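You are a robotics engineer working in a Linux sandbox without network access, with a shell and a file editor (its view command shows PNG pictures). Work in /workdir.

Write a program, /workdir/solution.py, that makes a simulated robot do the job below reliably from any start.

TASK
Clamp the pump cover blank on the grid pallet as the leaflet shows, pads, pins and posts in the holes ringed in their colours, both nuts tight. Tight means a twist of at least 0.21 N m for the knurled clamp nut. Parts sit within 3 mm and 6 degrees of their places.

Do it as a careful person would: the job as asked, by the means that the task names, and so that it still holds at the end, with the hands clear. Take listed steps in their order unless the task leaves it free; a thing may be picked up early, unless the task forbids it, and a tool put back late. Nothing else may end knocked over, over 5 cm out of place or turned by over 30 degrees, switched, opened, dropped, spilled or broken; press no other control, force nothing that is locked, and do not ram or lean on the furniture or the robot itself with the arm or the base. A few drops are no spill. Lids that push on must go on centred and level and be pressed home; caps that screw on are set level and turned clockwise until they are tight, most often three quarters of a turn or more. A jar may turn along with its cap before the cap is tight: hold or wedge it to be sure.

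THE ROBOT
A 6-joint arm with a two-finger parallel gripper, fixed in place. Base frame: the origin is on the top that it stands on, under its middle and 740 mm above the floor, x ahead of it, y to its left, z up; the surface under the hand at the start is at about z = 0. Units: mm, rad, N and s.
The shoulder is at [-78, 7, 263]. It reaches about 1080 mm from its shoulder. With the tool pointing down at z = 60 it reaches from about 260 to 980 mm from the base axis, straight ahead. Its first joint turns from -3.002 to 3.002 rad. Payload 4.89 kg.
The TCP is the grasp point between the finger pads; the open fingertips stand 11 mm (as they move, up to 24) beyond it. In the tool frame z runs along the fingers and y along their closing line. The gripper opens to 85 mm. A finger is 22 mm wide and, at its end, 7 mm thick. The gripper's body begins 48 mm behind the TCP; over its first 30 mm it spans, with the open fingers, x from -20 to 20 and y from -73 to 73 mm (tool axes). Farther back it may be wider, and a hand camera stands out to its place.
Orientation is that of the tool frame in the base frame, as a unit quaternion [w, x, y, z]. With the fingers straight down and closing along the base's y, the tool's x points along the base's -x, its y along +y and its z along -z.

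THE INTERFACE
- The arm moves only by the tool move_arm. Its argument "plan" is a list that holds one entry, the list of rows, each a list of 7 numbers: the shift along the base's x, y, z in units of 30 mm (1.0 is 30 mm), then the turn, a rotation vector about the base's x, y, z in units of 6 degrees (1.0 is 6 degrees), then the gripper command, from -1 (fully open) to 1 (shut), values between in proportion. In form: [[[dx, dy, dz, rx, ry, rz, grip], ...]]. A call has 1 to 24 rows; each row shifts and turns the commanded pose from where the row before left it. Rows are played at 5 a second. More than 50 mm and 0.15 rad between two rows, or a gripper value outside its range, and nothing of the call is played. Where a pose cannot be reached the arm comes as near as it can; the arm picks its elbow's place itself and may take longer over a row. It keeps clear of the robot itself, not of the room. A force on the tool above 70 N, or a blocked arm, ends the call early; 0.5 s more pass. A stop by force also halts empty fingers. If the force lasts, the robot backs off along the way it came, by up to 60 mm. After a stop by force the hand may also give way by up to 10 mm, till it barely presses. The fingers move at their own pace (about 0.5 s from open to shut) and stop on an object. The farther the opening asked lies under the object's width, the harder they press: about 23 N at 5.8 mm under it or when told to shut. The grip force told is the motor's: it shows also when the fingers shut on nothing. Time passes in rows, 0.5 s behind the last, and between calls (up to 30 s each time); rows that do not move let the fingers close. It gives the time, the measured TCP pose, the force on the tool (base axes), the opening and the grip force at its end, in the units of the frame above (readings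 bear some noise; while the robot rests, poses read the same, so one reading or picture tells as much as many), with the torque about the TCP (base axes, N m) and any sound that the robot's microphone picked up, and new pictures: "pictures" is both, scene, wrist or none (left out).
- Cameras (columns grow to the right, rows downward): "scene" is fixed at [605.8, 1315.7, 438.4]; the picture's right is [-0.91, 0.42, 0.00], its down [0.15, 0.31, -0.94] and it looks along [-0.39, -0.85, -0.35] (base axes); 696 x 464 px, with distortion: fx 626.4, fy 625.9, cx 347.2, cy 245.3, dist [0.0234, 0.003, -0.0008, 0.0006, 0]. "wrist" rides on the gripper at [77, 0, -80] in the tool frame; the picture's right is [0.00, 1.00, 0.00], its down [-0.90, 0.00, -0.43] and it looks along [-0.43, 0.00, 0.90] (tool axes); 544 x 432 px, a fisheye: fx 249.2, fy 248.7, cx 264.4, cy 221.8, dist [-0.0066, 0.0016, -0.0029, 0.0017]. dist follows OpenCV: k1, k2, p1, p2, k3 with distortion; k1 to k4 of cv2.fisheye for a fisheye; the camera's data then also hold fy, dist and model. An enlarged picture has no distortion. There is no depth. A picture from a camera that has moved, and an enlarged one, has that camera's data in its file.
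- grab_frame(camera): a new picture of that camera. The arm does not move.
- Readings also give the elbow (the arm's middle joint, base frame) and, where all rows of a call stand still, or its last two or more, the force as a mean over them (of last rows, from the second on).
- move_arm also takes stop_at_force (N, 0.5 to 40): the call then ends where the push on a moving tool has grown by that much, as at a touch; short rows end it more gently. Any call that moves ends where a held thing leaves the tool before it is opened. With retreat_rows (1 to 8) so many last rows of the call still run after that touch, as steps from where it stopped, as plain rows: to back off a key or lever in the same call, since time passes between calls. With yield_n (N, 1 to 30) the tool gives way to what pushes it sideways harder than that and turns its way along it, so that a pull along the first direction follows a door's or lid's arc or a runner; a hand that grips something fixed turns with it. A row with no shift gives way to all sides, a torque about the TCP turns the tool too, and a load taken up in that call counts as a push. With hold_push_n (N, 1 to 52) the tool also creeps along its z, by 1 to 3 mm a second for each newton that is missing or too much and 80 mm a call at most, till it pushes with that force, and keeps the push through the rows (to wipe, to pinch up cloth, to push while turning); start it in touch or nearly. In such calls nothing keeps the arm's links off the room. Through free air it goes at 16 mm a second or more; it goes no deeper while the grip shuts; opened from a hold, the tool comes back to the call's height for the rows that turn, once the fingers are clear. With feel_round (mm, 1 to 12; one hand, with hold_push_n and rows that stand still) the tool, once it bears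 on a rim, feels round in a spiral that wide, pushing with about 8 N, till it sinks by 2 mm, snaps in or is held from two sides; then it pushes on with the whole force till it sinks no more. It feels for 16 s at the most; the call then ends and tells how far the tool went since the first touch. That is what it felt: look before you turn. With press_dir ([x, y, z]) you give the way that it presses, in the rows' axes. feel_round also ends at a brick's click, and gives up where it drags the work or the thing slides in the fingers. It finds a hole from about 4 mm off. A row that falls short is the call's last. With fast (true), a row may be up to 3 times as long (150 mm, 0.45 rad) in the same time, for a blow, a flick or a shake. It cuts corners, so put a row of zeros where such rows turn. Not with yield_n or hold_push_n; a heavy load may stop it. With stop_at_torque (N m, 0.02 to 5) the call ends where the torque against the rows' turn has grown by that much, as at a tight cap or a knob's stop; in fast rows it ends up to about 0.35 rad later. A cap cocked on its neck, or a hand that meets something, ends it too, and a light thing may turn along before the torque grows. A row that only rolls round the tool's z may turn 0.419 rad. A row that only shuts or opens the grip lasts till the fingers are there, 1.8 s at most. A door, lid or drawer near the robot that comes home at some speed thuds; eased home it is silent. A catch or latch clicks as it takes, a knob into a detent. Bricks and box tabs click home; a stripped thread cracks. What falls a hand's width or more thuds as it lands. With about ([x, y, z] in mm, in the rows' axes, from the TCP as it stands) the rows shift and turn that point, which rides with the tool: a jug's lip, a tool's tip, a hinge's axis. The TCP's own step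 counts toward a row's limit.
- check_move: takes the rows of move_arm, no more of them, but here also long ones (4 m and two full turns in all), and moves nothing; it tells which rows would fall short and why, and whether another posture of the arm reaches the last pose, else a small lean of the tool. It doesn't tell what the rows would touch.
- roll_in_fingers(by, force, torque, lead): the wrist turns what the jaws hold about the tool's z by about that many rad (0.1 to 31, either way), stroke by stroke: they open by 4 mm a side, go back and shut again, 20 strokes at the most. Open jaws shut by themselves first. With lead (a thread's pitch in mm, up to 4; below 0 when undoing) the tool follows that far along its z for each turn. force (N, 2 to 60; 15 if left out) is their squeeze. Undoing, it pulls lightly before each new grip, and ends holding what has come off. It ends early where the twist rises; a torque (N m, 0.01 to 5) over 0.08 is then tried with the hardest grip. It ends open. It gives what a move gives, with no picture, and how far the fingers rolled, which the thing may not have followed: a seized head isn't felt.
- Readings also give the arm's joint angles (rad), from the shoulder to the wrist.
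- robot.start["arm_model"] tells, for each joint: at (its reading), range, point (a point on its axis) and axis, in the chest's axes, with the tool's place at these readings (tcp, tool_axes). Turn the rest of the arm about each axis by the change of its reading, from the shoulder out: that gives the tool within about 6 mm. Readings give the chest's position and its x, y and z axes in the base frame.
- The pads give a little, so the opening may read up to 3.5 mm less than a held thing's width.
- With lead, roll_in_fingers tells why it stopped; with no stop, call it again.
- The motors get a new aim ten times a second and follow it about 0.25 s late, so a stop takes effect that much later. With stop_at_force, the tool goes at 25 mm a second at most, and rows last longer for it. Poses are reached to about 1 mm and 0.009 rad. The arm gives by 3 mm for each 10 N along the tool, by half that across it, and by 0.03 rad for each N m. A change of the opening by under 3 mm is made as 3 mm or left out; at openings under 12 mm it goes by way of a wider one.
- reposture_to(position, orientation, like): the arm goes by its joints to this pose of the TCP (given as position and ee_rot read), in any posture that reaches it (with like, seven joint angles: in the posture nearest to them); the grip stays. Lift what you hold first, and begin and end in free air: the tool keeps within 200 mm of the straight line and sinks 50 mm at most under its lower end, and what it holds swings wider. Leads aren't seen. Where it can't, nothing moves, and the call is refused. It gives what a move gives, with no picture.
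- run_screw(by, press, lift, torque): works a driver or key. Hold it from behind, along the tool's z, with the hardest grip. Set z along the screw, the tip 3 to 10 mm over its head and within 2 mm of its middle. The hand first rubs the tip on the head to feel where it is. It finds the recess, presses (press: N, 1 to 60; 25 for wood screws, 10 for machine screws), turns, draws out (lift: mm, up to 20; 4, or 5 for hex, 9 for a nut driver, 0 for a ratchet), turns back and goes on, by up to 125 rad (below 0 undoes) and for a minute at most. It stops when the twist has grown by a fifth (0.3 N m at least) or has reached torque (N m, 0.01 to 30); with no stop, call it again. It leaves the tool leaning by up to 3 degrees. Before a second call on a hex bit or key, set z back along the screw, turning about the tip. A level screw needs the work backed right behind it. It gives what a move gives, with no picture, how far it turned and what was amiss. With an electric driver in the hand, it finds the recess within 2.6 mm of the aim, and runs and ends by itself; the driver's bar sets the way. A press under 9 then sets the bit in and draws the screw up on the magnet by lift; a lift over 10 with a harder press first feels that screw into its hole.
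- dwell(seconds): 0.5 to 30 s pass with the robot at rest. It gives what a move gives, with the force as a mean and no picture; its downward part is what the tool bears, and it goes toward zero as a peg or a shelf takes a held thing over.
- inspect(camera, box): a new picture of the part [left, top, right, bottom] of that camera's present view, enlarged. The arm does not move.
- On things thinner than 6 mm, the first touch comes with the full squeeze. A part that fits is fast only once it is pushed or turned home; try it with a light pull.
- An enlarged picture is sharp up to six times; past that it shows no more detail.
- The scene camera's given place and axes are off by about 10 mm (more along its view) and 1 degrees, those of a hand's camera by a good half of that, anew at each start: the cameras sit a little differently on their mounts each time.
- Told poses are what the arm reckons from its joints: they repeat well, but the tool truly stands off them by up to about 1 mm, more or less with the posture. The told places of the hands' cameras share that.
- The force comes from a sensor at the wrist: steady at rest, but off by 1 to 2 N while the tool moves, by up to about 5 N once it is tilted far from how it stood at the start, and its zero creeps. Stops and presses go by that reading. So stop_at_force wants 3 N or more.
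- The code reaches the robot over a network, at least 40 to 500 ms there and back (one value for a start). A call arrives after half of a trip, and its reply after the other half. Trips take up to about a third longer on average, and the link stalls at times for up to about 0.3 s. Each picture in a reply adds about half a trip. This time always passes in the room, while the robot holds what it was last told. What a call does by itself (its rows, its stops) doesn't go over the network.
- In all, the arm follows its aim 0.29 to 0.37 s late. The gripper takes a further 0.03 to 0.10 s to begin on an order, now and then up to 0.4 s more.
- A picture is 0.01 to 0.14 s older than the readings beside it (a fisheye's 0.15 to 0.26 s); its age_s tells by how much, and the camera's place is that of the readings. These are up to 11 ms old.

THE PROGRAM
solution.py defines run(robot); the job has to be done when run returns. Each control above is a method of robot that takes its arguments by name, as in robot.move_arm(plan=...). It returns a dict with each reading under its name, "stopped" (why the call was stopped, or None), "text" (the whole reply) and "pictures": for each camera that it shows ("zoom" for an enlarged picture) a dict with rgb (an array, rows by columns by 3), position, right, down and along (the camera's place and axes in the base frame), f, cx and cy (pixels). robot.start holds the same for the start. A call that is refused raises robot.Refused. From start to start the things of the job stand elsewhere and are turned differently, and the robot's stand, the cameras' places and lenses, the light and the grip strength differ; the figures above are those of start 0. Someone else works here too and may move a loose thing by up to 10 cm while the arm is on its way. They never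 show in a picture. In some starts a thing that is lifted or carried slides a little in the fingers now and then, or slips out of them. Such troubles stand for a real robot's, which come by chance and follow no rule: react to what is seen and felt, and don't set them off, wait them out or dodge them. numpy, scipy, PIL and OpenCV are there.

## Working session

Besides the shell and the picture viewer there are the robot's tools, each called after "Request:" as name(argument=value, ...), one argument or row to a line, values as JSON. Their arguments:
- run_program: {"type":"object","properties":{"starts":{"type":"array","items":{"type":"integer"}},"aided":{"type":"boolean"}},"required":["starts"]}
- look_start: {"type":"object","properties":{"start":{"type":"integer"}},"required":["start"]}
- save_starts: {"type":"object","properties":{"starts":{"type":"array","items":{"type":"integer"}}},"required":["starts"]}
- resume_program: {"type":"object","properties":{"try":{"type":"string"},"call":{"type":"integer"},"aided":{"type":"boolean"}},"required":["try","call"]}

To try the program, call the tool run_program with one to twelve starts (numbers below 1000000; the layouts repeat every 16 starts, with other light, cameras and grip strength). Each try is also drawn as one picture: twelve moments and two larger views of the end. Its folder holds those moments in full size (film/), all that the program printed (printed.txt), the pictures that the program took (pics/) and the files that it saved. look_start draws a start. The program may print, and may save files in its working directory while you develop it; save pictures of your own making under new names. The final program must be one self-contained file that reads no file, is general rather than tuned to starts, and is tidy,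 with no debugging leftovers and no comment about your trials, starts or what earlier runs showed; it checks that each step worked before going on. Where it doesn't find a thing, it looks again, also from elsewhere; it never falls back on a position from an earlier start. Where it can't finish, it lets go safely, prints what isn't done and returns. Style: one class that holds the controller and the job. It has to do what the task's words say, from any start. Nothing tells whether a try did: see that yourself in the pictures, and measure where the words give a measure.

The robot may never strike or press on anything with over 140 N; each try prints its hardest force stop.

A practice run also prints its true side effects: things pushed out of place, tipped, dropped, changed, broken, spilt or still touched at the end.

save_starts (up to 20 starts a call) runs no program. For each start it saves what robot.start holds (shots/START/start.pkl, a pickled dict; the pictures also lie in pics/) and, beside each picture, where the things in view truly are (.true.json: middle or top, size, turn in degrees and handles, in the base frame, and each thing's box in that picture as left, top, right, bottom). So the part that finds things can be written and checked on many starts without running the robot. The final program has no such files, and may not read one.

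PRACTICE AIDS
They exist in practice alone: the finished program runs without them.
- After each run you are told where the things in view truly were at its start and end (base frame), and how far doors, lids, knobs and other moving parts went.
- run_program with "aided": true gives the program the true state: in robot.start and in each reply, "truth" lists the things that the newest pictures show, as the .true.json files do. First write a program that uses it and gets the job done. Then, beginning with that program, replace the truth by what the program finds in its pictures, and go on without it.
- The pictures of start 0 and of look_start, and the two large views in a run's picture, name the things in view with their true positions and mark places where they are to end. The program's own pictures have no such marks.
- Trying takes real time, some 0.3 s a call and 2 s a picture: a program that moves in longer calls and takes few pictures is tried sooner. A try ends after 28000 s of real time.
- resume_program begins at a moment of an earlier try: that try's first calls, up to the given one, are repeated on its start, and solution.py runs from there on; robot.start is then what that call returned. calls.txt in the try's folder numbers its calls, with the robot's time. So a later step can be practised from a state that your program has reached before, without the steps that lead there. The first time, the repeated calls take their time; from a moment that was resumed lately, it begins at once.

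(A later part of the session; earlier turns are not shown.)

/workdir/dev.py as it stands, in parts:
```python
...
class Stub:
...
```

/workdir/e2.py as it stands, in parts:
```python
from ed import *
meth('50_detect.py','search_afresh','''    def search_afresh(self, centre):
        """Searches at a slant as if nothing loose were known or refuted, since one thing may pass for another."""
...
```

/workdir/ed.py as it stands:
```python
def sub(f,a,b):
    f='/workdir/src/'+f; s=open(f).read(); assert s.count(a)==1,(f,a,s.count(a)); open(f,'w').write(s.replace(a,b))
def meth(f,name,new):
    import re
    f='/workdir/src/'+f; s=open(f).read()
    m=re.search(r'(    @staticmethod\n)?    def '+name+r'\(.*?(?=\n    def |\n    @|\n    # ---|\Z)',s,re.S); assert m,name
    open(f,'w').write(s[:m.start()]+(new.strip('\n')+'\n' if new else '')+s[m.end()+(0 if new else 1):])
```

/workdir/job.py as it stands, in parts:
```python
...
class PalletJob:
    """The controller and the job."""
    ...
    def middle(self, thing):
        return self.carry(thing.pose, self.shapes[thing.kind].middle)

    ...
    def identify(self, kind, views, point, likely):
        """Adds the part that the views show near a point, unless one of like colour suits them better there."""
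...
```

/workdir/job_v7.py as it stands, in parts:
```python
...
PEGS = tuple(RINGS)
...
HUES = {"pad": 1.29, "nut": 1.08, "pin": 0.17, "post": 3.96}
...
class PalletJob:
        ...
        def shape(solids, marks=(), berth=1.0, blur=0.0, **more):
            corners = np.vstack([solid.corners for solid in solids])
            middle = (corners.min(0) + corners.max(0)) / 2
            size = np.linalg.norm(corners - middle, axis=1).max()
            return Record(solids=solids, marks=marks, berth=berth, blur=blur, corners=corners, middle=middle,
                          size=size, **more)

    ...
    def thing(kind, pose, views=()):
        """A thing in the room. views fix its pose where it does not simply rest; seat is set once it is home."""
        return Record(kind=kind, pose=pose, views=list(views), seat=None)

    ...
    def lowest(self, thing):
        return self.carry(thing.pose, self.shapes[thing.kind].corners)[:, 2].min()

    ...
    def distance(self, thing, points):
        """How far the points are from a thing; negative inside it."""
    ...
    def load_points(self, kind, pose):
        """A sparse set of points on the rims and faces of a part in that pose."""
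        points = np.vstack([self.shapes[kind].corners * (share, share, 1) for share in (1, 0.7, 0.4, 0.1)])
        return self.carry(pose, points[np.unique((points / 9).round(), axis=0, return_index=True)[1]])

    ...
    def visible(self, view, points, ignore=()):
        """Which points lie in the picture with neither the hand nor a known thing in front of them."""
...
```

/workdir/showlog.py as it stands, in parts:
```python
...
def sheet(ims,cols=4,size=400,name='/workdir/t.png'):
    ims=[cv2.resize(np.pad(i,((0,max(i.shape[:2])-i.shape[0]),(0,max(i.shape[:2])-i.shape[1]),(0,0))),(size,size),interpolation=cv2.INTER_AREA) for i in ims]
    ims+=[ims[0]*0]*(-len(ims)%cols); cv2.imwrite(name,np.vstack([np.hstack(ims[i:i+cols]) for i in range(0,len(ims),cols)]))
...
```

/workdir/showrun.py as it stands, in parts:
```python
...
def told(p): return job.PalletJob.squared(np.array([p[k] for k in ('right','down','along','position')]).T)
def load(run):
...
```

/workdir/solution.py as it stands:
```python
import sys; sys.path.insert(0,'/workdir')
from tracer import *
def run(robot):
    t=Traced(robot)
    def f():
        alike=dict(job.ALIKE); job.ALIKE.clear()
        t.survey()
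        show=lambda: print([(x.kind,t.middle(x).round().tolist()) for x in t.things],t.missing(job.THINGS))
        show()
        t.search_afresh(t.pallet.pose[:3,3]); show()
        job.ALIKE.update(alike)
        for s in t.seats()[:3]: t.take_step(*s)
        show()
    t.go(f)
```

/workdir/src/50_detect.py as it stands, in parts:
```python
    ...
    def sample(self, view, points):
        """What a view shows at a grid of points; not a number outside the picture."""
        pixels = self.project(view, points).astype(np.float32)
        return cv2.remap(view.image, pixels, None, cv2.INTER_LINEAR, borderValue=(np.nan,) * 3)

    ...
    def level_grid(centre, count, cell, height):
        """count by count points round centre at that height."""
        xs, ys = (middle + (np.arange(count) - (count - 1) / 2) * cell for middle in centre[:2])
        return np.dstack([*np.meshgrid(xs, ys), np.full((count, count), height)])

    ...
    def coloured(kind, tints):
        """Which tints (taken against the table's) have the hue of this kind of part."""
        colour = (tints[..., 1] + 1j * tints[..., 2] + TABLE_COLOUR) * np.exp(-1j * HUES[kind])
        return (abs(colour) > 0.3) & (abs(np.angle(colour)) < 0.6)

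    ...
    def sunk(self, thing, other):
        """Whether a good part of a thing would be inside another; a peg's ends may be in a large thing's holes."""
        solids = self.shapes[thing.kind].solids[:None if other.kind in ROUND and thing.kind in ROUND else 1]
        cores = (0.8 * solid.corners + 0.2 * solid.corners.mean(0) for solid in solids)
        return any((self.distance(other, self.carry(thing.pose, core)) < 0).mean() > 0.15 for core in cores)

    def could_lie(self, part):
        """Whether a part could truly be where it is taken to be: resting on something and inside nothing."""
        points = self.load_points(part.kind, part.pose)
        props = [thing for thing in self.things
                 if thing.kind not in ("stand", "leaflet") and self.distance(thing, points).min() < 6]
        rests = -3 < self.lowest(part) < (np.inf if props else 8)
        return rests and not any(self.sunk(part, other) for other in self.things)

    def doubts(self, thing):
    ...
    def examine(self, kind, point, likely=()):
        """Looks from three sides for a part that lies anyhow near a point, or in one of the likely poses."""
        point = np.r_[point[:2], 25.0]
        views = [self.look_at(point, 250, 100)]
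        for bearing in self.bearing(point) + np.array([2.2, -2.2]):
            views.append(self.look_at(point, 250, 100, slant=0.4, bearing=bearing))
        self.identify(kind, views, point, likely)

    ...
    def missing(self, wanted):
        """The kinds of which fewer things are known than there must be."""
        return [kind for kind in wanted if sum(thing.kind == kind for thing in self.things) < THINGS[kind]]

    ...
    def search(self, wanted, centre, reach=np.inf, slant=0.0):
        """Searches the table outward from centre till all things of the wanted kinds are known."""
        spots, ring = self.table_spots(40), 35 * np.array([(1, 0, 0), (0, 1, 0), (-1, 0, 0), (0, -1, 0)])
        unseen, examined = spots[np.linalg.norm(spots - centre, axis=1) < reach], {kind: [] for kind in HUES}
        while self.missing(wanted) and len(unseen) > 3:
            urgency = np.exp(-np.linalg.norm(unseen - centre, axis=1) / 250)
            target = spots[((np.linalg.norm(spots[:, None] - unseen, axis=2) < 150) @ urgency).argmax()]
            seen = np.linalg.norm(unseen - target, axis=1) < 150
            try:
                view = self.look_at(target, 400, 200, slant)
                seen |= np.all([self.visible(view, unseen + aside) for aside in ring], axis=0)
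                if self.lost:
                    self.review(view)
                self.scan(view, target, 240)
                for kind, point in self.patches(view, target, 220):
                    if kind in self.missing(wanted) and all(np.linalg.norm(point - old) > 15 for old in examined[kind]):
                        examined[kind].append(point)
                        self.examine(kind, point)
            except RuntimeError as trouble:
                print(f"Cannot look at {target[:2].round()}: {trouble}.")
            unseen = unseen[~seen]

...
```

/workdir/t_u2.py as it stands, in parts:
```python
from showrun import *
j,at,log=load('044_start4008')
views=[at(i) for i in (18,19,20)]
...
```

```bash
cd /workdir && cp job_v7.py solution.py && sed -n '/search_afresh/,$p' runs/045_start4008/trace.txt | cut -c1-190 | grep -v "add \(arm\|post\|pin\|washer\|blank\)" && cat > e3.py <<'EOF'
from ed import *
meth('50_detect.py','patches','''    def patches(self, view, kind, centre, radius):
        """The middles of patches in a part's colour and size that no known thing accounts for."""
        points = self.level_grid(centre, radius + 1, 2.0, 4.0)
        plain = [thing for thing in self.things if thing.kind not in (*HUES, "leaflet", "stand")]
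        shown = self.visible(view, points.reshape(-1, 3), plain).reshape(points.shape[:2])
        if not shown.any():
            return []
        tints = self.sample(view, points)
        mask = (self.coloured(kind, tints - np.median(tints[shown], axis=0)) & shown).astype(np.uint8)
        for operation, size in (cv2.MORPH_CLOSE, 3), (cv2.MORPH_OPEN, 5):
            mask = cv2.morphologyEx(mask, operation, cv2.getStructuringElement(cv2.MORPH_ELLIPSE, (size, size)))
        count, labels = cv2.connectedComponents(mask)
        patches = (points[labels == label] for label in range(1, count))
        return [patch.mean(0) for patch in patches if 30 < len(patch) < 600]
''')
sub('50_detect.py','''                for kind, point in self.patches(view, target, 220):
                    if kind in self.missing(wanted) and all(np.linalg.norm(point - old) > 15 for old in examined[kind]):
                        examined[kind].append(point)
                        self.examine(kind, point)
''','''                for kind in self.missing(HUES):
                    for point in self.patches(view, kind, target, 220):
                        if self.missing([kind]) and all(np.linalg.norm(point - old) > 15 for old in examined[kind]):
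                            examined[kind].append(point)
                            self.examine(kind, point)
''')
meth('50_detect.py','could_lie','''    def could_lie(self, part):
        """Whether a part could truly be where it is taken to be: resting on something steady and inside nothing."""
        points = self.load_points(part.kind, part.pose)
        props = (thing for thing in self.things
                 if thing.kind not in ("stand", "leaflet", *PEGS) or thing.seat is not None)
        highest = np.inf if any(self.distance(prop, points).min() < 6 for prop in props) else 8
        return -3 < self.lowest(part) < highest and not any(self.sunk(part, other) for other in self.things)
''')
EOF
python3 e3.py && ./build.sh && grep -n "patches(" *.py | grep -v "^job_v" | head
```

```text
[ 148    405s  382r] search_afresh 
[ 148    405s  382r]   search  
[ 151    413s  390r]     add pad [404.09 338.13  16.44] tilt 0 m0.00 pic44 err [0.09 1.13 0.44] tilt 0
[ 151    413s  390r]     add pad [440.13 -10.42  16.44] tilt 0 m0.00 pic44 err [0.13 0.58 0.44] tilt 0
[ 151    413s  390r]     add nut [280.05 178.89   6.74] tilt 0 m0.00 pic44 err [ 1.05  0.89 -0.26] tilt 0
[ 151    413s  391r]     examine pin 
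[ 161    432s  410r]     examine pin 
[ 170    450s  434r]     examine pin 
[ 182    483s  467r]     add holder [650.6  307.2    8.53] tilt 0 m0.00 pic54 
[ 182    483s  467r]     examine pad 
[ 191    496s  492r]       add pad [565.63 332.43   9.9 ] tilt 90 m0.00 pic57 err [ 0.63  0.43 -0.1 ] tilt 90
[ 191    496s  492r]     examine nut 
[ 200    518s  517r]       add nut [565.88 336.11  28.67] tilt 90 m0.44 pic60 err [286.88 158.11  21.67] tilt 0
[ 204    537s  528r]     add nut [ 326.24 -183.79    6.74] tilt 0 m0.00 pic61 err [-0.76  1.21 -0.26] tilt 0
[ 212    559s  550r]   search_under_plate  
[ 212    559s  550r] mount pad 
[ 217    573s  563r]   again pad pic64 tilt 0 err [-0.47  0.13  0.5 ] tilt 0
[ 219    579s  566r]   touch False left [0. 0. 0.] F [0.1, -0.3, 0.4] w 32.1 
[ 220    580s  567r]   shut w 20.0 lean 0.0 at [440.29 -10.91  40.17] griplean 0.0
[ 224    585s  573r]   grip [0. 0. 0.] [0. 0. 0.] err [0.64 0.74 0.35] tilt 0
[ 224    585s  573r]   fit pallet pic65 m=0.75 moved [0.04 0.26 0.  ] [-0.    0.   -0.03] err [0.2  0.14 0.46] tilt 0
[ 226    590s  576r]   touch True left [ 0.08 -0.06  5.58] F [0.5, -0.3, 0.8] w 20.0 
[ 230    594s  580r]   fit pad pic66 m=0.81 moved [-0.15 -0.14 -0.14] [ 0.06  0.03 -0.  ] err [ 0.7  -0.16  0.51] tilt 0
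[ 230    594s  580r] mount pad 
[ 235    603s  586r]   again pad pic67 tilt 0 err [0.09 0.5  0.5 ] tilt 0
[ 237    608s  590r]   touch False left [0. 0. 0.] F [-0.1, -1.0, 1.0] w 31.6 
[ 238    610s  591r]   shut w 0.0 lean 0.0 at [404.59 337.23  39.79] griplean 0.0
[ 238    610s  591r]   !! pick RuntimeError('the fingers did not get the pad')
[ 238    610s  591r] recover pad 
[ 239    612s  592r]   find_again 
[ 239    612s  592r]     search   
[ 242    616s  598r]       examine pad 
[ 251    629s  626r]         add pad [498.51 346.91   9.88] tilt 90 m0.00 pic71 err [ 0.51  0.91 -0.12] tilt 90
[ 251    629s  626r]     search_under_plate  
[ 251    629s  626r]     search   
[ 251    629s  626r]     search_under_plate  
[ 251    629s  626r] mount pad 
[ 256    657s  639r]   again pad pic72 tilt 90 err [-0.96  0.47  0.12] tilt 90
[ 258    663s  642r]   touch False left [0. 0. 0.] F [0.4, 2.1, 2.0] w 32.1 
[ 259    665s  643r]   shut w 20.0 lean 35.0 at [518.61 347.88  27.35] griplean 54.0
[ 264    673s  653r]   grip [0. 0. 0.] [0. 0. 0.] err [-0.42 -0.11 -1.14] tilt 1
[ 264    673s  653r]   fit pallet pic73 m=0.74 moved [-0.52 -0.29  0.  ] [-0.    0.    0.04] err [-0.32 -0.14  0.46] tilt 0
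[ 266    677s  659r]   touch True left [ 0.08 -0.12  3.43] F [-0.1, -0.2, 3.1] w 20.0 
[ 270    682s  664r]   fit pad pic74 m=0.79 moved [ 0.24  0.56 -0.01] [-0.01  0.05 -0.  ] err [0.07 0.81 0.65] tilt 0
[ 270    682s  664r] mount pad 
[ 276    693s  675r]   again pad pic75 tilt 90 err [ 1.29 -0.48 -0.06] tilt 90
[ 278    699s  679r]   touch False left [0. 0. 0.] F [-0.5, -2.3, 0.9] w 31.6 
[ 279    701s  682r]   shut w 20.0 lean 36.0 at [550.14 346.98  27.94] griplean 54.0
[ 284    710s  694r]   grip [0. 0. 0.] [0. 0. 0.] err [ 0.63 -0.3  -0.3 ] tilt 1
[ 284    710s  694r]   fit pallet pic76 m=0.82 moved [ 0.31  0.21 -0.  ] [-0.    0.    0.03] err [-0.02  0.07  0.46] tilt 0
[ 286    714s  699r]   touch True left [ 0.22 -0.07  4.91] F [0.5, -1.3, 2.5] w 20.0 
[ 290    718s  703r]   fit pad pic77 m=0.93 moved [-0.36  0.13 -0.  ] [-0.05  0.05 -0.  ] err [0.04 0.35 0.65] tilt 0
[ 290    718s  703r] end
1768 job.py
e3.py:2:meth('50_detect.py','patches','''    def patches(self, view, kind, centre, radius):
e3.py:17:sub('50_detect.py','''                for kind, point in self.patches(view, target, 220):
e3.py:22:                    for point in self.patches(view, kind, target, 220):
job.py:910:    def patches(self, view, kind, centre, radius):
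job.py:1140:                    for point in self.patches(view, kind, target, 220):
p1.py:259:    def patches(self, view, centre, radius):
p1.py:276:                    for point in self.patches(view, kind, target, 220):
p1.py:283:                for kind, point in self.patches(view, target, 220):
p1.py:291:sub('50_detect.py','''    def patches(''','''    def review(self, view):
p1.py:301:    def patches(''')
```

```bash
cd /workdir && cat > t_u4.py <<'EOF'
from showrun import *
j,at,log=load('045_start4008')
v=at(54); after=at(58) and list(j.things); v=at(54); c=np.array([600,300,8.])
print('before',[(k,np.round(j.patches(v,k,c,220)).tolist()) for k in ('pad','nut')])
j.things=after
print('after ',[(k,np.round(j.patches(v,k,c,220)).tolist()) for k in ('pad','nut')])
views=[at(i) for i in (58,59,60)]; n=len(j.things); j.identify('nut',views,np.array([565,332,25.]),()); print('added',[(t.kind,j.middle(t).round()) for t in j.things[n:]])
j,at,log=load('044_start4008')
views=[at(i) for i in (18,19,20)]; n=len(j.things); j.identify('nut',views,np.array([565,332,25.]),()); print('added',[(t.kind,j.middle(t).round()) for t in j.things[n:]])
EOF
python3 t_u4.py; python3 -m pyflakes job.py 2>/dev/null; awk 'length>120' job.py | wc -l; cp job.py job_v8.py; cp -r src src_v8; cp job.py solution.py
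```

```text
before [('pad', [[565.0, 334.0, 4.0]]), ('nut', [[565.0, 334.0, 4.0]])]
after  [('pad', []), ('nut', [])]
added []
added [('pad', array([565., 332.,  10.]))]
0
```

Request:
run_program(
  starts=[5000,5001,5002,5003,5004,5005,5006,5007,5008,5009,5010,5011],
)

```text
start 5000: the program ran to its end; ended at 1234 s after 455 calls; force stops 0; side effects: none; picture: runs/046_start5000/film.png
truly, at the start (base frame, mm): rest pad middle [404.0, 337.0, 16.0], turned 3.0 degrees; rest pad middle [565.0, 332.0, 10.0], turned 45.0 degrees; rest pad middle [440.0, -11.0, 16.0], turned -107.0 degrees; locating pin middle [668.0, 175.0, 24.0], turned -119.0 degrees; locating pin middle [330.0, 259.0, 24.0], turned -118.0 degrees; heel post middle [615.0, 151.0, 26.0], turned 35.0 degrees; heel post middle [549.0, 8.0, 26.0], turned -109.0 degrees; pump cover blank middle [247.0, -44.0, 17.0], turned -150.0 degrees; clamp arm middle [415.0, -80.0, 8.0], turned -49.0 degrees; thick washer middle [380.0, -129.0, 5.0], turned -94.0 degrees; clamp arm middle [196.0, -173.0, 8.0], turned -14.0 degrees; thick washer middle [334.0, -245.0, 5.0], turned -45.0 degrees; knurled clamp nut middle [279.0, 178.0, 7.0], turned 49.0 degrees; knurled clamp nut middle [327.0, -185.0, 7.0], turned -157.0 degrees; pallet leaflet middle [646.0, -80.0, 133.0], turned -135.0 degrees; grid pallet middle [440.0, 126.0, 42.0], turned -135.0 degrees
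truly, at the end (base frame, mm): rest pad middle [441.0, 174.0, 22.0], turned -12.0 degrees; rest pad middle [417.0, 100.0, 22.0], turned -116.0 degrees; rest pad middle [491.0, 124.0, 22.0], turned -92.0 degrees; locating pin middle [392.0, 124.0, 30.0], turned -73.0 degrees; locating pin middle [467.0, 100.0, 30.0], turned -149.0 degrees; heel post middle [516.0, 198.0, 32.0], turned 65.0 degrees; heel post middle [367.0, 50.0, 32.0], turned -78.0 degrees; pump cover blank middle [443.0, 125.0, 55.0], turned -134.0 degrees; clamp arm middle [495.0, 178.0, 58.0], turned 45.0 degrees; thick washer middle [491.0, 174.0, 71.0], turned -56.0 degrees; clamp arm middle [387.0, 71.0, 58.0], turned -135.0 degrees; thick washer middle [391.0, 75.0, 71.0], turned 0.0 degrees; knurled clamp nut middle [392.0, 75.0, 83.0], turned -102.0 degrees; knurled clamp nut middle [491.0, 174.0, 83.0], turned 92.0 degrees; grid pallet middle [439.0, 126.0, 42.0], turned -135.0 degrees; pallet leaflet middle [646.0, -80.0, 133.0], turned -135.0 degrees
Setback with the washer: a move ended early: stopped in row 2: the held thing left the tool; the commanded pose is now the measured one.
Setback with the washer: a move ended early: stopped in row 15: the held thing left the tool; the commanded pose is now the measured one.
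The blank is clamped and both nuts are tight.

start 5001: the program ran to its end; ended at 1025 s after 389 calls; force stops 0; side effects: none; picture: runs/046_start5001/film.png
truly, at the start (base frame, mm): rest pad middle [786.0, 248.0, 16.0], turned -4.0 degrees; rest pad middle [579.0, 64.0, 16.0], turned 155.0 degrees; rest pad middle [481.0, 28.0, 16.0], turned 20.0 degrees; locating pin middle [528.0, 74.0, 24.0], turned 63.0 degrees; locating pin middle [651.0, 89.0, 24.0], turned 114.0 degrees; heel post middle [403.0, 293.0, 26.0], turned 84.0 degrees; heel post middle [707.0, 316.0, 26.0], turned 168.0 degrees; pump cover blank middle [251.0, -115.0, 17.0], turned -137.0 degrees; clamp arm middle [374.0, -267.0, 8.0], turned -169.0 degrees; thick washer middle [366.0, -125.0, 5.0], turned -167.0 degrees; clamp arm middle [171.0, -240.0, 8.0], turned -45.0 degrees; thick washer middle [559.0, -2.0, 5.0], turned 119.0 degrees; knurled clamp nut middle [238.0, -239.0, 7.0], turned -31.0 degrees; knurled clamp nut middle [389.0, -82.0, 7.0], turned 140.0 degrees; grid pallet middle [404.0, 90.0, 42.0], turned -135.0 degrees; pin holder middle [608.0, 254.0, 9.0], turned -135.0 degrees
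truly, at the end (base frame, mm): rest pad middle [381.0, 64.0, 22.0], turned 41.0 degrees; rest pad middle [406.0, 138.0, 22.0], turned 170.0 degrees; rest pad middle [455.0, 89.0, 22.0], turned -11.0 degrees; locating pin middle [356.0, 89.0, 30.0], turned 38.0 degrees; heel post middle [480.0, 163.0, 32.0], turned 129.0 degrees; heel post middle [331.0, 15.0, 32.0], turned 152.0 degrees; pump cover blank middle [405.0, 89.0, 55.0], turned -135.0 degrees; clamp arm middle [460.0, 143.0, 58.0], turned 45.0 degrees; thick washer middle [356.0, 40.0, 71.0], turned -137.0 degrees; clamp arm middle [352.0, 35.0, 58.0], turned -135.0 degrees; thick washer middle [455.0, 138.0, 71.0], turned 134.0 degrees; knurled clamp nut middle [356.0, 39.0, 83.0], turned -108.0 degrees; knurled clamp nut middle [455.0, 138.0, 83.0], turned 17.0 degrees; grid pallet middle [404.0, 91.0, 42.0], turned -135.0 degrees; pallet leaflet middle [624.0, -133.0, 133.0], turned -135.0 degrees; pin holder middle [608.0, 254.0, 9.0], turned -135.0 degrees
Setback with the arm: the fingers did not get the arm.
The blank is clamped and both nuts are tight.

start 5002: the program ran to its end; ended at 986 s after 354 calls; force stops 0; side effects: none; picture: runs/046_start5002/film.png
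truly, at the start (base frame, mm): rest pad middle [856.0, -55.0, 16.0], turned 108.0 degrees; rest pad middle [553.0, -305.0, 16.0], turned -97.0 degrees; rest pad middle [594.0, -331.0, 16.0], turned -20.0 degrees; locating pin middle [610.0, -274.0, 24.0], turned 93.0 degrees; locating pin middle [635.0, -310.0, 24.0], turned -105.0 degrees; heel post middle [771.0, -13.0, 26.0], turned 133.0 degrees; heel post middle [542.0, -259.0, 26.0], turned 113.0 degrees; pump cover blank middle [279.0, -96.0, 17.0], turned 167.0 degrees; clamp arm middle [168.0, -70.0, 8.0], turned -98.0 degrees; thick washer middle [424.0, -290.0, 5.0], turned -68.0 degrees; clamp arm middle [201.0, -427.0, 8.0], turned -131.0 degrees; thick washer middle [483.0, -62.0, 5.0], turned 92.0 degrees; knurled clamp nut middle [478.0, -286.0, 7.0], turned 133.0 degrees; knurled clamp nut middle [265.0, -232.0, 7.0], turned 171.0 degrees; grid pallet middle [500.0, -172.0, 42.0], turned 180.0 degrees; pallet leaflet middle [467.0, -465.0, 133.0], turned 180.0 degrees
truly, at the end (base frame, mm): rest pad middle [465.0, -174.0, 22.0], turned 17.0 degrees; rest pad middle [535.0, -139.0, 22.0], turned 25.0 degrees; locating pin middle [465.0, -139.0, 30.0], turned -45.0 degrees; heel post middle [395.0, -174.0, 32.0], turned 117.0 degrees; heel post middle [605.0, -174.0, 32.0], turned 128.0 degrees; pump cover blank middle [499.0, -174.0, 55.0], turned 180.0 degrees; clamp arm middle [424.0, -174.0, 58.0], turned 180.0 degrees; thick washer middle [570.0, -175.0, 71.0], turned -54.0 degrees; clamp arm middle [575.0, -175.0, 58.0], turned 0.0 degrees; thick washer middle [430.0, -174.0, 71.0], turned 76.0 degrees; knurled clamp nut middle [570.0, -174.0, 83.0], turned -7.0 degrees; knurled clamp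 nut middle [430.0, -174.0, 83.0], turned 30.0 degrees; grid pallet middle [500.0, -171.0, 42.0], turned 180.0 degrees; pallet leaflet middle [467.0, -465.0, 133.0], turned 180.0 degrees; pin holder middle [760.0, -200.0, 9.0], turned 180.0 degrees
The blank is clamped and both nuts are tight.

start 5003: the program ran to its end; ended at 1403 s after 425 calls; force stops 0; side effects: none; picture: runs/046_start5003/film.png
truly, at the start (base frame, mm): rest pad middle [886.0, -241.0, 16.0], turned -86.0 degrees; rest pad middle [578.0, 13.0, 16.0], turned 143.0 degrees; rest pad middle [729.0, -397.0, 16.0], turned -179.0 degrees; locating pin middle [781.0, -333.0, 24.0], turned 139.0 degrees; locating pin middle [636.0, -265.0, 24.0], turned -86.0 degrees; heel post middle [691.0, -37.0, 26.0], turned -142.0 degrees; heel post middle [286.0, -226.0, 26.0], turned 175.0 degrees; pump cover blank middle [232.0, -124.0, 17.0], turned -139.0 degrees; clamp arm middle [212.0, -280.0, 8.0], turned 88.0 degrees; thick washer middle [589.0, -292.0, 5.0], turned -131.0 degrees; clamp arm middle [81.0, -263.0, 8.0], turned -87.0 degrees; thick washer middle [449.0, -281.0, 5.0], turned 26.0 degrees; knurled clamp nut middle [198.0, -422.0, 7.0], turned 15.0 degrees; knurled clamp nut middle [133.0, -269.0, 7.0], turned -79.0 degrees; pallet leaflet middle [473.0, -479.0, 133.0], turned 178.0 degrees; grid pallet middle [500.0, -172.0, 42.0], turned 180.0 degrees
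truly, at the end (base frame, mm): rest pad middle [535.0, -209.0, 22.0], turned -117.0 degrees; rest pad middle [535.0, -140.0, 22.0], turned -179.0 degrees; locating pin middle [465.0, -140.0, 30.0], turned 64.0 degrees; heel post middle [395.0, -174.0, 32.0], turned -157.0 degrees; heel post middle [605.0, -174.0, 32.0], turned -80.0 degrees; pump cover blank middle [500.0, -175.0, 55.0], turned -180.0 degrees; clamp arm middle [576.0, -174.0, 58.0], turned 0.0 degrees; thick washer middle [430.0, -174.0, 71.0], turned -130.0 degrees; clamp arm middle [424.0, -174.0, 58.0], turned -180.0 degrees; thick washer middle [570.0, -175.0, 71.0], turned 43.0 degrees; knurled clamp nut middle [570.0, -174.0, 83.0], turned -34.0 degrees; knurled clamp nut middle [430.0, -174.0, 83.0], turned -68.0 degrees; grid pallet middle [500.0, -171.0, 42.0], turned 180.0 degrees; pallet leaflet middle [473.0, -479.0, 133.0], turned 178.0 degrees; pin holder middle [760.0, -200.0, 9.0], turned 180.0 degrees
Setback with the pad: a move ended early: stopped in row 6: the held thing left the tool; the commanded pose is now the measured one.
The blank is clamped and both nuts are tight.

start 5004: the program ran to its end; ended at 1370 s after 423 calls; force stops 0; side effects: none; picture: runs/046_start5004/film.png
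truly, at the start (base frame, mm): rest pad middle [486.0, -101.0, 16.0], turned -134.0 degrees; rest pad middle [532.0, -309.0, 16.0], turned 58.0 degrees; rest pad middle [710.0, -367.0, 16.0], turned 18.0 degrees; locating pin middle [568.0, -380.0, 24.0], turned -115.0 degrees; locating pin middle [613.0, -118.0, 24.0], turned 163.0 degrees; heel post middle [549.0, -228.0, 13.0], turned -42.0 degrees; heel post middle [665.0, -384.0, 26.0], turned 13.0 degrees; pump cover blank middle [195.0, -220.0, 17.0], turned -169.0 degrees; clamp arm middle [101.0, -401.0, 8.0], turned 178.0 degrees; thick washer middle [321.0, -354.0, 5.0], turned 134.0 degrees; clamp arm middle [75.0, -239.0, 8.0], turned 167.0 degrees; thick washer middle [470.0, -354.0, 5.0], turned -118.0 degrees; knurled clamp nut middle [228.0, -380.0, 7.0], turned 169.0 degrees; knurled clamp nut middle [390.0, -324.0, 7.0], turned 147.0 degrees; grid pallet middle [400.0, -222.0, 42.0], turned 180.0 degrees; pin holder middle [660.0, -250.0, 9.0], turned 180.0 degrees
truly, at the end (base frame, mm): rest pad middle [435.0, -189.0, 22.0], turned -104.0 degrees; rest pad middle [435.0, -259.0, 22.0], turned 58.0 degrees; rest pad middle [365.0, -223.0, 22.0], turned -53.0 degrees; locating pin middle [365.0, -188.0, 30.0], turned 58.0 degrees; heel post middle [295.0, -223.0, 32.0], turned -135.0 degrees; heel post middle [505.0, -224.0, 32.0], turned 46.0 degrees; pump cover blank middle [400.0, -223.0, 55.0], turned 180.0 degrees; clamp arm middle [476.0, -224.0, 58.0], turned 0.0 degrees; thick washer middle [469.0, -224.0, 71.0], turned 164.0 degrees; clamp arm middle [324.0, -223.0, 58.0], turned 180.0 degrees; thick washer middle [330.0, -223.0, 71.0], turned -118.0 degrees; knurled clamp nut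 middle [330.0, -224.0, 83.0], turned 27.0 degrees; knurled clamp nut middle [470.0, -224.0, 83.0], turned -12.0 degrees; grid pallet middle [400.0, -221.0, 42.0], turned 180.0 degrees; pallet leaflet middle [375.0, -520.0, 133.0], turned 180.0 degrees; pin holder middle [660.0, -250.0, 9.0], turned 180.0 degrees
Setback with the pad: a move ended early: stopped in row 11: the held thing left the tool; the commanded pose is now the measured one.
The blank is clamped and both nuts are tight.

start 5005: the program ran to its end; ended at 1131 s after 404 calls; force stops 0; side effects: none; picture: runs/046_start5005/film.png
truly, at the start (base frame, mm): rest pad middle [584.0, -69.0, 16.0], turned 12.0 degrees; rest pad middle [832.0, -269.0, 16.0], turned 61.0 degrees; rest pad middle [661.0, -352.0, 16.0], turned 147.0 degrees; locating pin middle [454.0, -126.0, 24.0], turned 132.0 degrees; locating pin middle [403.0, -387.0, 24.0], turned -69.0 degrees; heel post middle [576.0, -359.0, 26.0], turned 113.0 degrees; heel post middle [754.0, -334.0, 26.0], turned -29.0 degrees; pump cover blank middle [196.0, -178.0, 17.0], turned -147.0 degrees; clamp arm middle [83.0, -263.0, 8.0], turned -124.0 degrees; thick washer middle [373.0, -338.0, 5.0], turned 7.0 degrees; clamp arm middle [-52.0, -277.0, 8.0], turned -177.0 degrees; thick washer middle [220.0, -427.0, 5.0], turned 177.0 degrees; knurled clamp nut middle [492.0, -390.0, 7.0], turned -31.0 degrees; knurled clamp nut middle [203.0, -293.0, 7.0], turned -21.0 degrees; pallet leaflet middle [467.0, -528.0, 133.0], turned -179.0 degrees; grid pallet middle [400.0, -222.0, 42.0], turned 180.0 degrees
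truly, at the end (base frame, mm): rest pad middle [435.0, -189.0, 22.0], turned -18.0 degrees; rest pad middle [365.0, -224.0, 22.0], turned 132.0 degrees; locating pin middle [365.0, -189.0, 30.0], turned -168.0 degrees; heel post middle [505.0, -224.0, 32.0], turned 158.0 degrees; heel post middle [295.0, -224.0, 32.0], turned -29.0 degrees; pump cover blank middle [401.0, -224.0, 55.0], turned -180.0 degrees; clamp arm middle [476.0, -224.0, 58.0], turned 0.0 degrees; thick washer middle [470.0, -223.0, 71.0], turned 20.0 degrees; clamp arm middle [324.0, -223.0, 58.0], turned 180.0 degrees; thick washer middle [330.0, -224.0, 71.0], turned -153.0 degrees; knurled clamp nut middle [470.0, -224.0, 83.0], turned 157.0 degrees; knurled clamp nut middle [330.0, -224.0, 83.0], turned -112.0 degrees; grid pallet middle [400.0, -221.0, 42.0], turned -180.0 degrees; pallet leaflet middle [467.0, -528.0, 133.0], turned -179.0 degrees; pin holder middle [660.0, -250.0, 9.0], turned 180.0 degrees
Setback with the nut: the fingers did not get the nut.
The blank is clamped and both nuts are tight.

start 5006: the program ran to its end; ended at 1034 s after 365 calls; force stops 0; side effects: none; picture: runs/046_start5006/film.png
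truly, at the start (base frame, mm): rest pad middle [465.0, -72.0, 16.0], turned 62.0 degrees; rest pad middle [477.0, -132.0, 16.0], turned -11.0 degrees; rest pad middle [832.0, -176.0, 16.0], turned -38.0 degrees; locating pin middle [752.0, -105.0, 24.0], turned -151.0 degrees; locating pin middle [568.0, -397.0, 24.0], turned 163.0 degrees; heel post middle [594.0, -303.0, 26.0], turned 162.0 degrees; heel post middle [602.0, -123.0, 26.0], turned 126.0 degrees; pump cover blank middle [219.0, -192.0, 17.0], turned 178.0 degrees; clamp arm middle [236.0, -298.0, 8.0], turned -89.0 degrees; thick washer middle [389.0, -356.0, 5.0], turned -104.0 degrees; clamp arm middle [7.0, -280.0, 8.0], turned 137.0 degrees; thick washer middle [537.0, -344.0, 5.0], turned 68.0 degrees; knurled clamp nut middle [130.0, -346.0, 7.0], turned 11.0 degrees; knurled clamp nut middle [224.0, -422.0, 7.0], turned 4.0 degrees; pallet leaflet middle [485.0, -544.0, 133.0], turned 178.0 degrees; grid pallet middle [450.0, -222.0, 42.0], turned 180.0 degrees
truly, at the end (base frame, mm): rest pad middle [485.0, -189.0, 22.0], turned 77.0 degrees; rest pad middle [485.0, -259.0, 22.0], turned -26.0 degrees; rest pad middle [415.0, -224.0, 22.0], turned -129.0 degrees; locating pin middle [415.0, -189.0, 30.0], turned -121.0 degrees; heel post middle [554.0, -224.0, 32.0], turned 161.0 degrees; heel post middle [345.0, -224.0, 32.0], turned 111.0 degrees; pump cover blank middle [450.0, -224.0, 55.0], turned 180.0 degrees; clamp arm middle [525.0, -225.0, 58.0], turned 0.0 degrees; thick washer middle [380.0, -224.0, 71.0], turned -89.0 degrees; clamp arm middle [374.0, -224.0, 58.0], turned 180.0 degrees; thick washer middle [519.0, -224.0, 71.0], turned 83.0 degrees; knurled clamp nut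 middle [380.0, -224.0, 83.0], turned -75.0 degrees; knurled clamp nut middle [520.0, -224.0, 83.0], turned -123.0 degrees; grid pallet middle [450.0, -221.0, 42.0], turned 180.0 degrees; pallet leaflet middle [485.0, -544.0, 133.0], turned 178.0 degrees; pin holder middle [710.0, -250.0, 9.0], turned 180.0 degrees
The blank is clamped and both nuts are tight.

start 5007: the program ran to its end; ended at 1021 s after 367 calls; force stops 0; side effects: none; picture: runs/046_start5007/film.png
truly, at the start (base frame, mm): rest pad middle [569.0, 208.0, 16.0], turned -85.0 degrees; rest pad middle [503.0, 173.0, 16.0], turned 29.0 degrees; rest pad middle [358.0, 447.0, 16.0], turned -99.0 degrees; locating pin middle [484.0, 506.0, 24.0], turned 126.0 degrees; locating pin middle [438.0, 439.0, 24.0], turned 177.0 degrees; heel post middle [548.0, 605.0, 26.0], turned 131.0 degrees; heel post middle [411.0, 367.0, 26.0], turned -63.0 degrees; pump cover blank middle [194.0, 115.0, 17.0], turned -129.0 degrees; clamp arm middle [373.0, 25.0, 8.0], turned 89.0 degrees; thick washer middle [634.0, 243.0, 5.0], turned 81.0 degrees; clamp arm middle [282.0, -32.0, 8.0], turned 116.0 degrees; thick washer middle [442.0, 80.0, 5.0], turned 10.0 degrees; knurled clamp nut middle [264.0, -196.0, 7.0], turned -60.0 degrees; knurled clamp nut middle [257.0, 237.0, 7.0], turned 131.0 degrees; pallet leaflet middle [612.0, -7.0, 133.0], turned -128.0 degrees
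truly, at the end (base frame, mm): rest pad middle [406.0, 280.0, 22.0], turned -70.0 degrees; rest pad middle [381.0, 206.0, 22.0], turned 156.0 degrees; locating pin middle [356.0, 231.0, 30.0], turned 155.0 degrees; heel post middle [332.0, 156.0, 32.0], turned 115.0 degrees; heel post middle [480.0, 304.0, 32.0], turned -78.0 degrees; pump cover blank middle [405.0, 231.0, 55.0], turned -135.0 degrees; clamp arm middle [460.0, 284.0, 58.0], turned 45.0 degrees; thick washer middle [455.0, 280.0, 71.0], turned 94.0 degrees; clamp arm middle [352.0, 176.0, 58.0], turned -135.0 degrees; thick washer middle [356.0, 181.0, 71.0], turned 24.0 degrees; knurled clamp nut middle [356.0, 181.0, 83.0], turned -122.0 degrees; knurled clamp nut middle [456.0, 280.0, 83.0], turned -48.0 degrees; grid pallet middle [404.0, 232.0, 42.0], turned -135.0 degrees; pallet leaflet middle [612.0, -7.0, 133.0], turned -128.0 degrees; pin holder middle [608.0, 396.0, 9.0], turned -135.0 degrees
The blank is clamped and both nuts are tight.

start 5008: the program ran to its end; ended at 1150 s after 419 calls; force stops 0; side effects: none; picture: runs/046_start5008/film.png
truly, at the start (base frame, mm): rest pad middle [331.0, 452.0, 16.0], turned 111.0 degrees; rest pad middle [87.0, 407.0, 16.0], turned 93.0 degrees; rest pad middle [-9.0, 408.0, 16.0], turned -173.0 degrees; locating pin middle [356.0, 253.0, 24.0], turned -84.0 degrees; locating pin middle [265.0, 330.0, 24.0], turned 139.0 degrees; heel post middle [85.0, 491.0, 26.0], turned 0.0 degrees; heel post middle [287.0, 395.0, 26.0], turned 129.0 degrees; pump cover blank middle [278.0, 673.0, 17.0], turned 93.0 degrees; clamp arm middle [206.0, 821.0, 8.0], turned 170.0 degrees; thick washer middle [105.0, 641.0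, 5.0], turned 89.0 degrees; clamp arm middle [-69.0, 734.0, 8.0], turned 157.0 degrees; thick washer middle [148.0, 741.0, 5.0], turned 32.0 degrees; knurled clamp nut middle [48.0, 732.0, 7.0], turned -123.0 degrees; knurled clamp nut middle [50.0, 572.0, 7.0], turned 159.0 degrees; pallet leaflet middle [-155.0, 469.0, 133.0], turned 94.0 degrees; grid pallet middle [178.0, 450.0, 42.0], turned 90.0 degrees
truly, at the end (base frame, mm): rest pad middle [209.0, 414.0, 22.0], turned 93.0 degrees; locating pin middle [210.0, 485.0, 30.0], turned 20.0 degrees; locating pin middle [139.0, 450.0, 30.0], turned 169.0 degrees; heel post middle [174.0, 345.0, 32.0], turned -75.0 degrees; heel post middle [175.0, 555.0, 32.0], turned 129.0 degrees; pump cover blank middle [174.0, 450.0, 55.0], turned 89.0 degrees; clamp arm middle [174.0, 374.0, 58.0], turned -90.0 degrees; thick washer middle [174.0, 379.0, 71.0], turned 73.0 degrees; clamp arm middle [175.0, 526.0, 58.0], turned 90.0 degrees; thick washer middle [175.0, 519.0, 71.0], turned 17.0 degrees; knurled clamp nut middle [175.0, 520.0, 83.0], turned 120.0 degrees; knurled clamp nut middle [174.0, 380.0, 83.0], turned -36.0 degrees; grid pallet middle [177.0, 450.0, 42.0], turned 90.0 degrees; pallet leaflet middle [-155.0, 469.0, 133.0], turned 94.0 degrees; pin holder middle [150.0, 190.0, 9.0], turned 90.0 degrees
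Cannot look at [ 15. 210.]: no free way leads there.
The blank is clamped and both nuts are tight.

start 5009: the program ran to its end; ended at 1204 s after 398 calls; force stops 0; side effects: none; picture: runs/046_start5009/film.png
truly, at the start (base frame, mm): rest pad middle [517.0, -271.0, 16.0], turned -83.0 degrees; rest pad middle [569.0, -23.0, 16.0], turned -171.0 degrees; rest pad middle [719.0, -331.0, 16.0], turned 64.0 degrees; locating pin middle [652.0, -276.0, 24.0], turned 10.0 degrees; locating pin middle [610.0, -282.0, 24.0], turned 120.0 degrees; heel post middle [612.0, -72.0, 26.0], turned -6.0 degrees; heel post middle [479.0, -20.0, 26.0], turned 4.0 degrees; pump cover blank middle [197.0, -204.0, 17.0], turned -177.0 degrees; clamp arm middle [139.0, -421.0, 8.0], turned 179.0 degrees; thick washer middle [252.0, -338.0, 5.0], turned -65.0 degrees; clamp arm middle [74.0, -269.0, 8.0], turned 2.0 degrees; thick washer middle [274.0, -280.0, 5.0], turned -162.0 degrees; knurled clamp nut middle [441.0, -323.0, 7.0], turned -91.0 degrees; knurled clamp nut middle [347.0, -25.0, 7.0], turned 178.0 degrees; grid pallet middle [450.0, -172.0, 42.0], turned 180.0 degrees; pin holder middle [710.0, -200.0, 9.0], turned 180.0 degrees
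truly, at the end (base frame, mm): rest pad middle [485.0, -140.0, 22.0], turned -68.0 degrees; rest pad middle [415.0, -174.0, 22.0], turned 99.0 degrees; rest pad middle [485.0, -209.0, 22.0], turned 64.0 degrees; locating pin middle [415.0, -140.0, 30.0], turned 55.0 degrees; heel post middle [555.0, -175.0, 32.0], turned -6.0 degrees; heel post middle [345.0, -174.0, 32.0], turned -9.0 degrees; pump cover blank middle [450.0, -175.0, 55.0], turned -180.0 degrees; clamp arm middle [526.0, -175.0, 58.0], turned 0.0 degrees; thick washer middle [380.0, -174.0, 71.0], turned -34.0 degrees; clamp arm middle [374.0, -174.0, 58.0], turned -180.0 degrees; thick washer middle [520.0, -175.0, 71.0], turned -117.0 degrees; knurled clamp nut middle [520.0, -175.0, 83.0], turned 113.0 degrees; knurled clamp nut middle [380.0, -174.0, 83.0], turned 21.0 degrees; grid pallet middle [450.0, -171.0, 42.0], turned 180.0 degrees; pallet leaflet middle [481.0, -496.0, 133.0], turned 177.0 degrees; pin holder middle [710.0, -200.0, 9.0], turned 180.0 degrees
The blank is clamped and both nuts are tight.

start 5010: the program ran to its end; ended at 1074 s after 421 calls; force stops 0; side effects: none; picture: runs/046_start5010/film.png
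truly, at the start (base frame, mm): rest pad middle [460.0, -61.0, 16.0], turned -27.0 degrees; rest pad middle [725.0, -31.0, 16.0], turned 10.0 degrees; rest pad middle [654.0, -299.0, 16.0], turned -55.0 degrees; locating pin middle [514.0, -268.0, 24.0], turned 97.0 degrees; locating pin middle [598.0, -258.0, 24.0], turned -98.0 degrees; heel post middle [757.0, -273.0, 9.0], turned -13.0 degrees; heel post middle [806.0, -72.0, 26.0], turned 84.0 degrees; pump cover blank middle [270.0, -90.0, 17.0], turned -145.0 degrees; clamp arm middle [304.0, -316.0, 8.0], turned -159.0 degrees; thick washer middle [147.0, -437.0, 5.0], turned -24.0 degrees; clamp arm middle [166.0, -122.0, 8.0], turned -85.0 degrees; thick washer middle [294.0, -231.0, 5.0], turned -166.0 degrees; knurled clamp nut middle [552.0, -316.0, 7.0], turned -69.0 degrees; knurled clamp nut middle [195.0, -271.0, 7.0], turned 156.0 degrees; pallet leaflet middle [543.0, -476.0, 133.0], turned 178.0 degrees; grid pallet middle [500.0, -172.0, 42.0], turned 180.0 degrees
truly, at the end (base frame, mm): rest pad middle [535.0, -139.0, 22.0], turned -28.0 degrees; rest pad middle [465.0, -174.0, 22.0], turned -80.0 degrees; rest pad middle [535.0, -209.0, 22.0], turned -55.0 degrees; locating pin middle [465.0, -139.0, 30.0], turned -39.0 degrees; heel post middle [395.0, -174.0, 32.0], turned 147.0 degrees; heel post middle [605.0, -175.0, 32.0], turned 114.0 degrees; pump cover blank middle [500.0, -173.0, 55.0], turned -180.0 degrees; clamp arm middle [575.0, -175.0, 58.0], turned -1.0 degrees; thick washer middle [430.0, -174.0, 71.0], turned 17.0 degrees; clamp arm middle [424.0, -174.0, 58.0], turned 180.0 degrees; thick washer middle [570.0, -175.0, 71.0], turned -135.0 degrees; knurled clamp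 nut middle [570.0, -175.0, 83.0], turned 151.0 degrees; knurled clamp nut middle [430.0, -174.0, 83.0], turned 18.0 degrees; grid pallet middle [500.0, -171.0, 42.0], turned 180.0 degrees; pallet leaflet middle [543.0, -476.0, 133.0], turned 178.0 degrees
Setback with the blank: the fingers met something on the way to the blank.
The blank is clamped and both nuts are tight.

start 5011: the program ran to its end; ended at 1105 s after 379 calls; force stops 0; side effects: none; picture: runs/046_start5011/film.png
truly, at the start (base frame, mm): rest pad middle [720.0, -79.0, 16.0], turned 41.0 degrees; rest pad middle [608.0, -340.0, 16.0], turned 40.0 degrees; rest pad middle [766.0, -128.0, 16.0], turned 3.0 degrees; locating pin middle [562.0, -320.0, 24.0], turned 89.0 degrees; locating pin middle [828.0, -148.0, 24.0], turned -34.0 degrees; heel post middle [907.0, -245.0, 26.0], turned -44.0 degrees; heel post middle [658.0, -354.0, 26.0], turned -173.0 degrees; pump cover blank middle [235.0, -236.0, 17.0], turned -155.0 degrees; clamp arm middle [168.0, -485.0, 8.0], turned -129.0 degrees; thick washer middle [522.0, -359.0, 5.0], turned -141.0 degrees; clamp arm middle [108.0, -244.0, 8.0], turned -54.0 degrees; thick washer middle [431.0, -126.0, 5.0], turned 103.0 degrees; knurled clamp nut middle [329.0, -255.0, 7.0], turned -98.0 degrees; knurled clamp nut middle [377.0, -91.0, 7.0], turned -16.0 degrees; pallet leaflet middle [502.0, -529.0, 133.0], turned -173.0 degrees
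truly, at the end (base frame, mm): rest pad middle [535.0, -189.0, 22.0], turned 26.0 degrees; rest pad middle [465.0, -224.0, 22.0], turned -103.0 degrees; locating pin middle [465.0, -189.0, 30.0], turned -4.0 degrees; heel post middle [395.0, -224.0, 32.0], turned -74.0 degrees; heel post middle [605.0, -224.0, 32.0], turned -173.0 degrees; pump cover blank middle [500.0, -224.0, 55.0], turned 180.0 degrees; clamp arm middle [576.0, -224.0, 58.0], turned 0.0 degrees; thick washer middle [430.0, -224.0, 71.0], turned -140.0 degrees; clamp arm middle [424.0, -224.0, 58.0], turned -179.0 degrees; thick washer middle [570.0, -224.0, 71.0], turned 103.0 degrees; knurled clamp nut middle [570.0, -224.0, 83.0], turned 118.0 degrees; knurled clamp nut middle [430.0, -224.0, 83.0], turned -160.0 degrees; grid pallet middle [500.0, -221.0, 42.0], turned -180.0 degrees; pallet leaflet middle [502.0, -529.0, 133.0], turned -173.0 degrees; pin holder middle [760.0, -250.0, 9.0], turned 180.0 degrees
The blank is clamped and both nuts are tight.
```

View /workdir/runs/046_start5010/film.png

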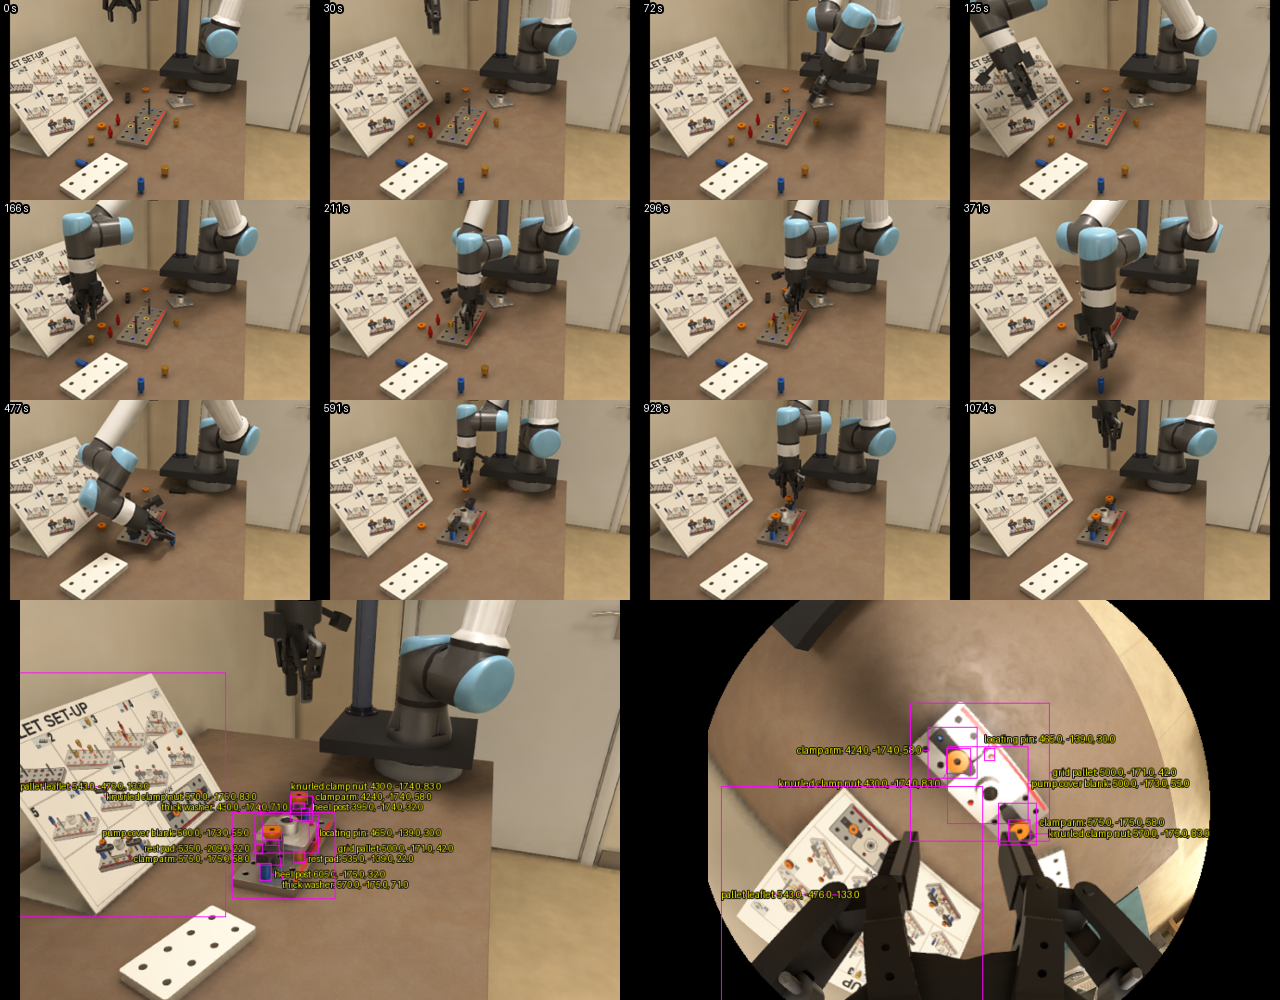

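```bash
cd /workdir && cat > t_u5.py <<'EOF'
from showrun import *
import glob
j=job.PalletJob(Stub(0)); P=np.array([270,-90,17.])
ims=[]
for f in sorted(glob.glob('runs/046_start5010/pics/*_zoom.json'),key=lambda f:int(f.split('/')[-1].split('_')[0])):
    pic=json.load(open(f)); i=int(f.split('/')[-1].split('_')[0])
    c=told(pic); d=c[:3,:3]@[(272-pic['cx'])/pic['f'],(272-pic['cy'])/pic['f'],1]; hit=c[:3,3]+d*(17-c[2,3])/d[2]
    if i>130 and np.linalg.norm(hit-P)<130 and len(ims)<8:
        print(i,hit.round(),c[:3,3].round()); im=cv2.imread(f[:-5]+'.png')
        cv2.putText(im,str(i),(5,25),0,0.8,(0,255,255),2); ims.append(im)
sheet(ims,cols=4,size=360)
EOF
python3 t_u5.py; ls runs/046_start5010/film
```

```text
197 [264. -88.  17.] [259. -94. 209.]
202 [242. -91.  17.] [262. -94. 406.]
208 [277. -43.  17.] [270. -44. 209.]
336 [ 166. -121.   17.] [ 227. -120.  181.]
00_0s.png
01_30s.png
02_72s.png
03_125s.png
04_166s.png
05_211s.png
06_296s.png
07_371s.png
08_477s.png
09_591s.png
10_928s.png
11_1074s.png
```

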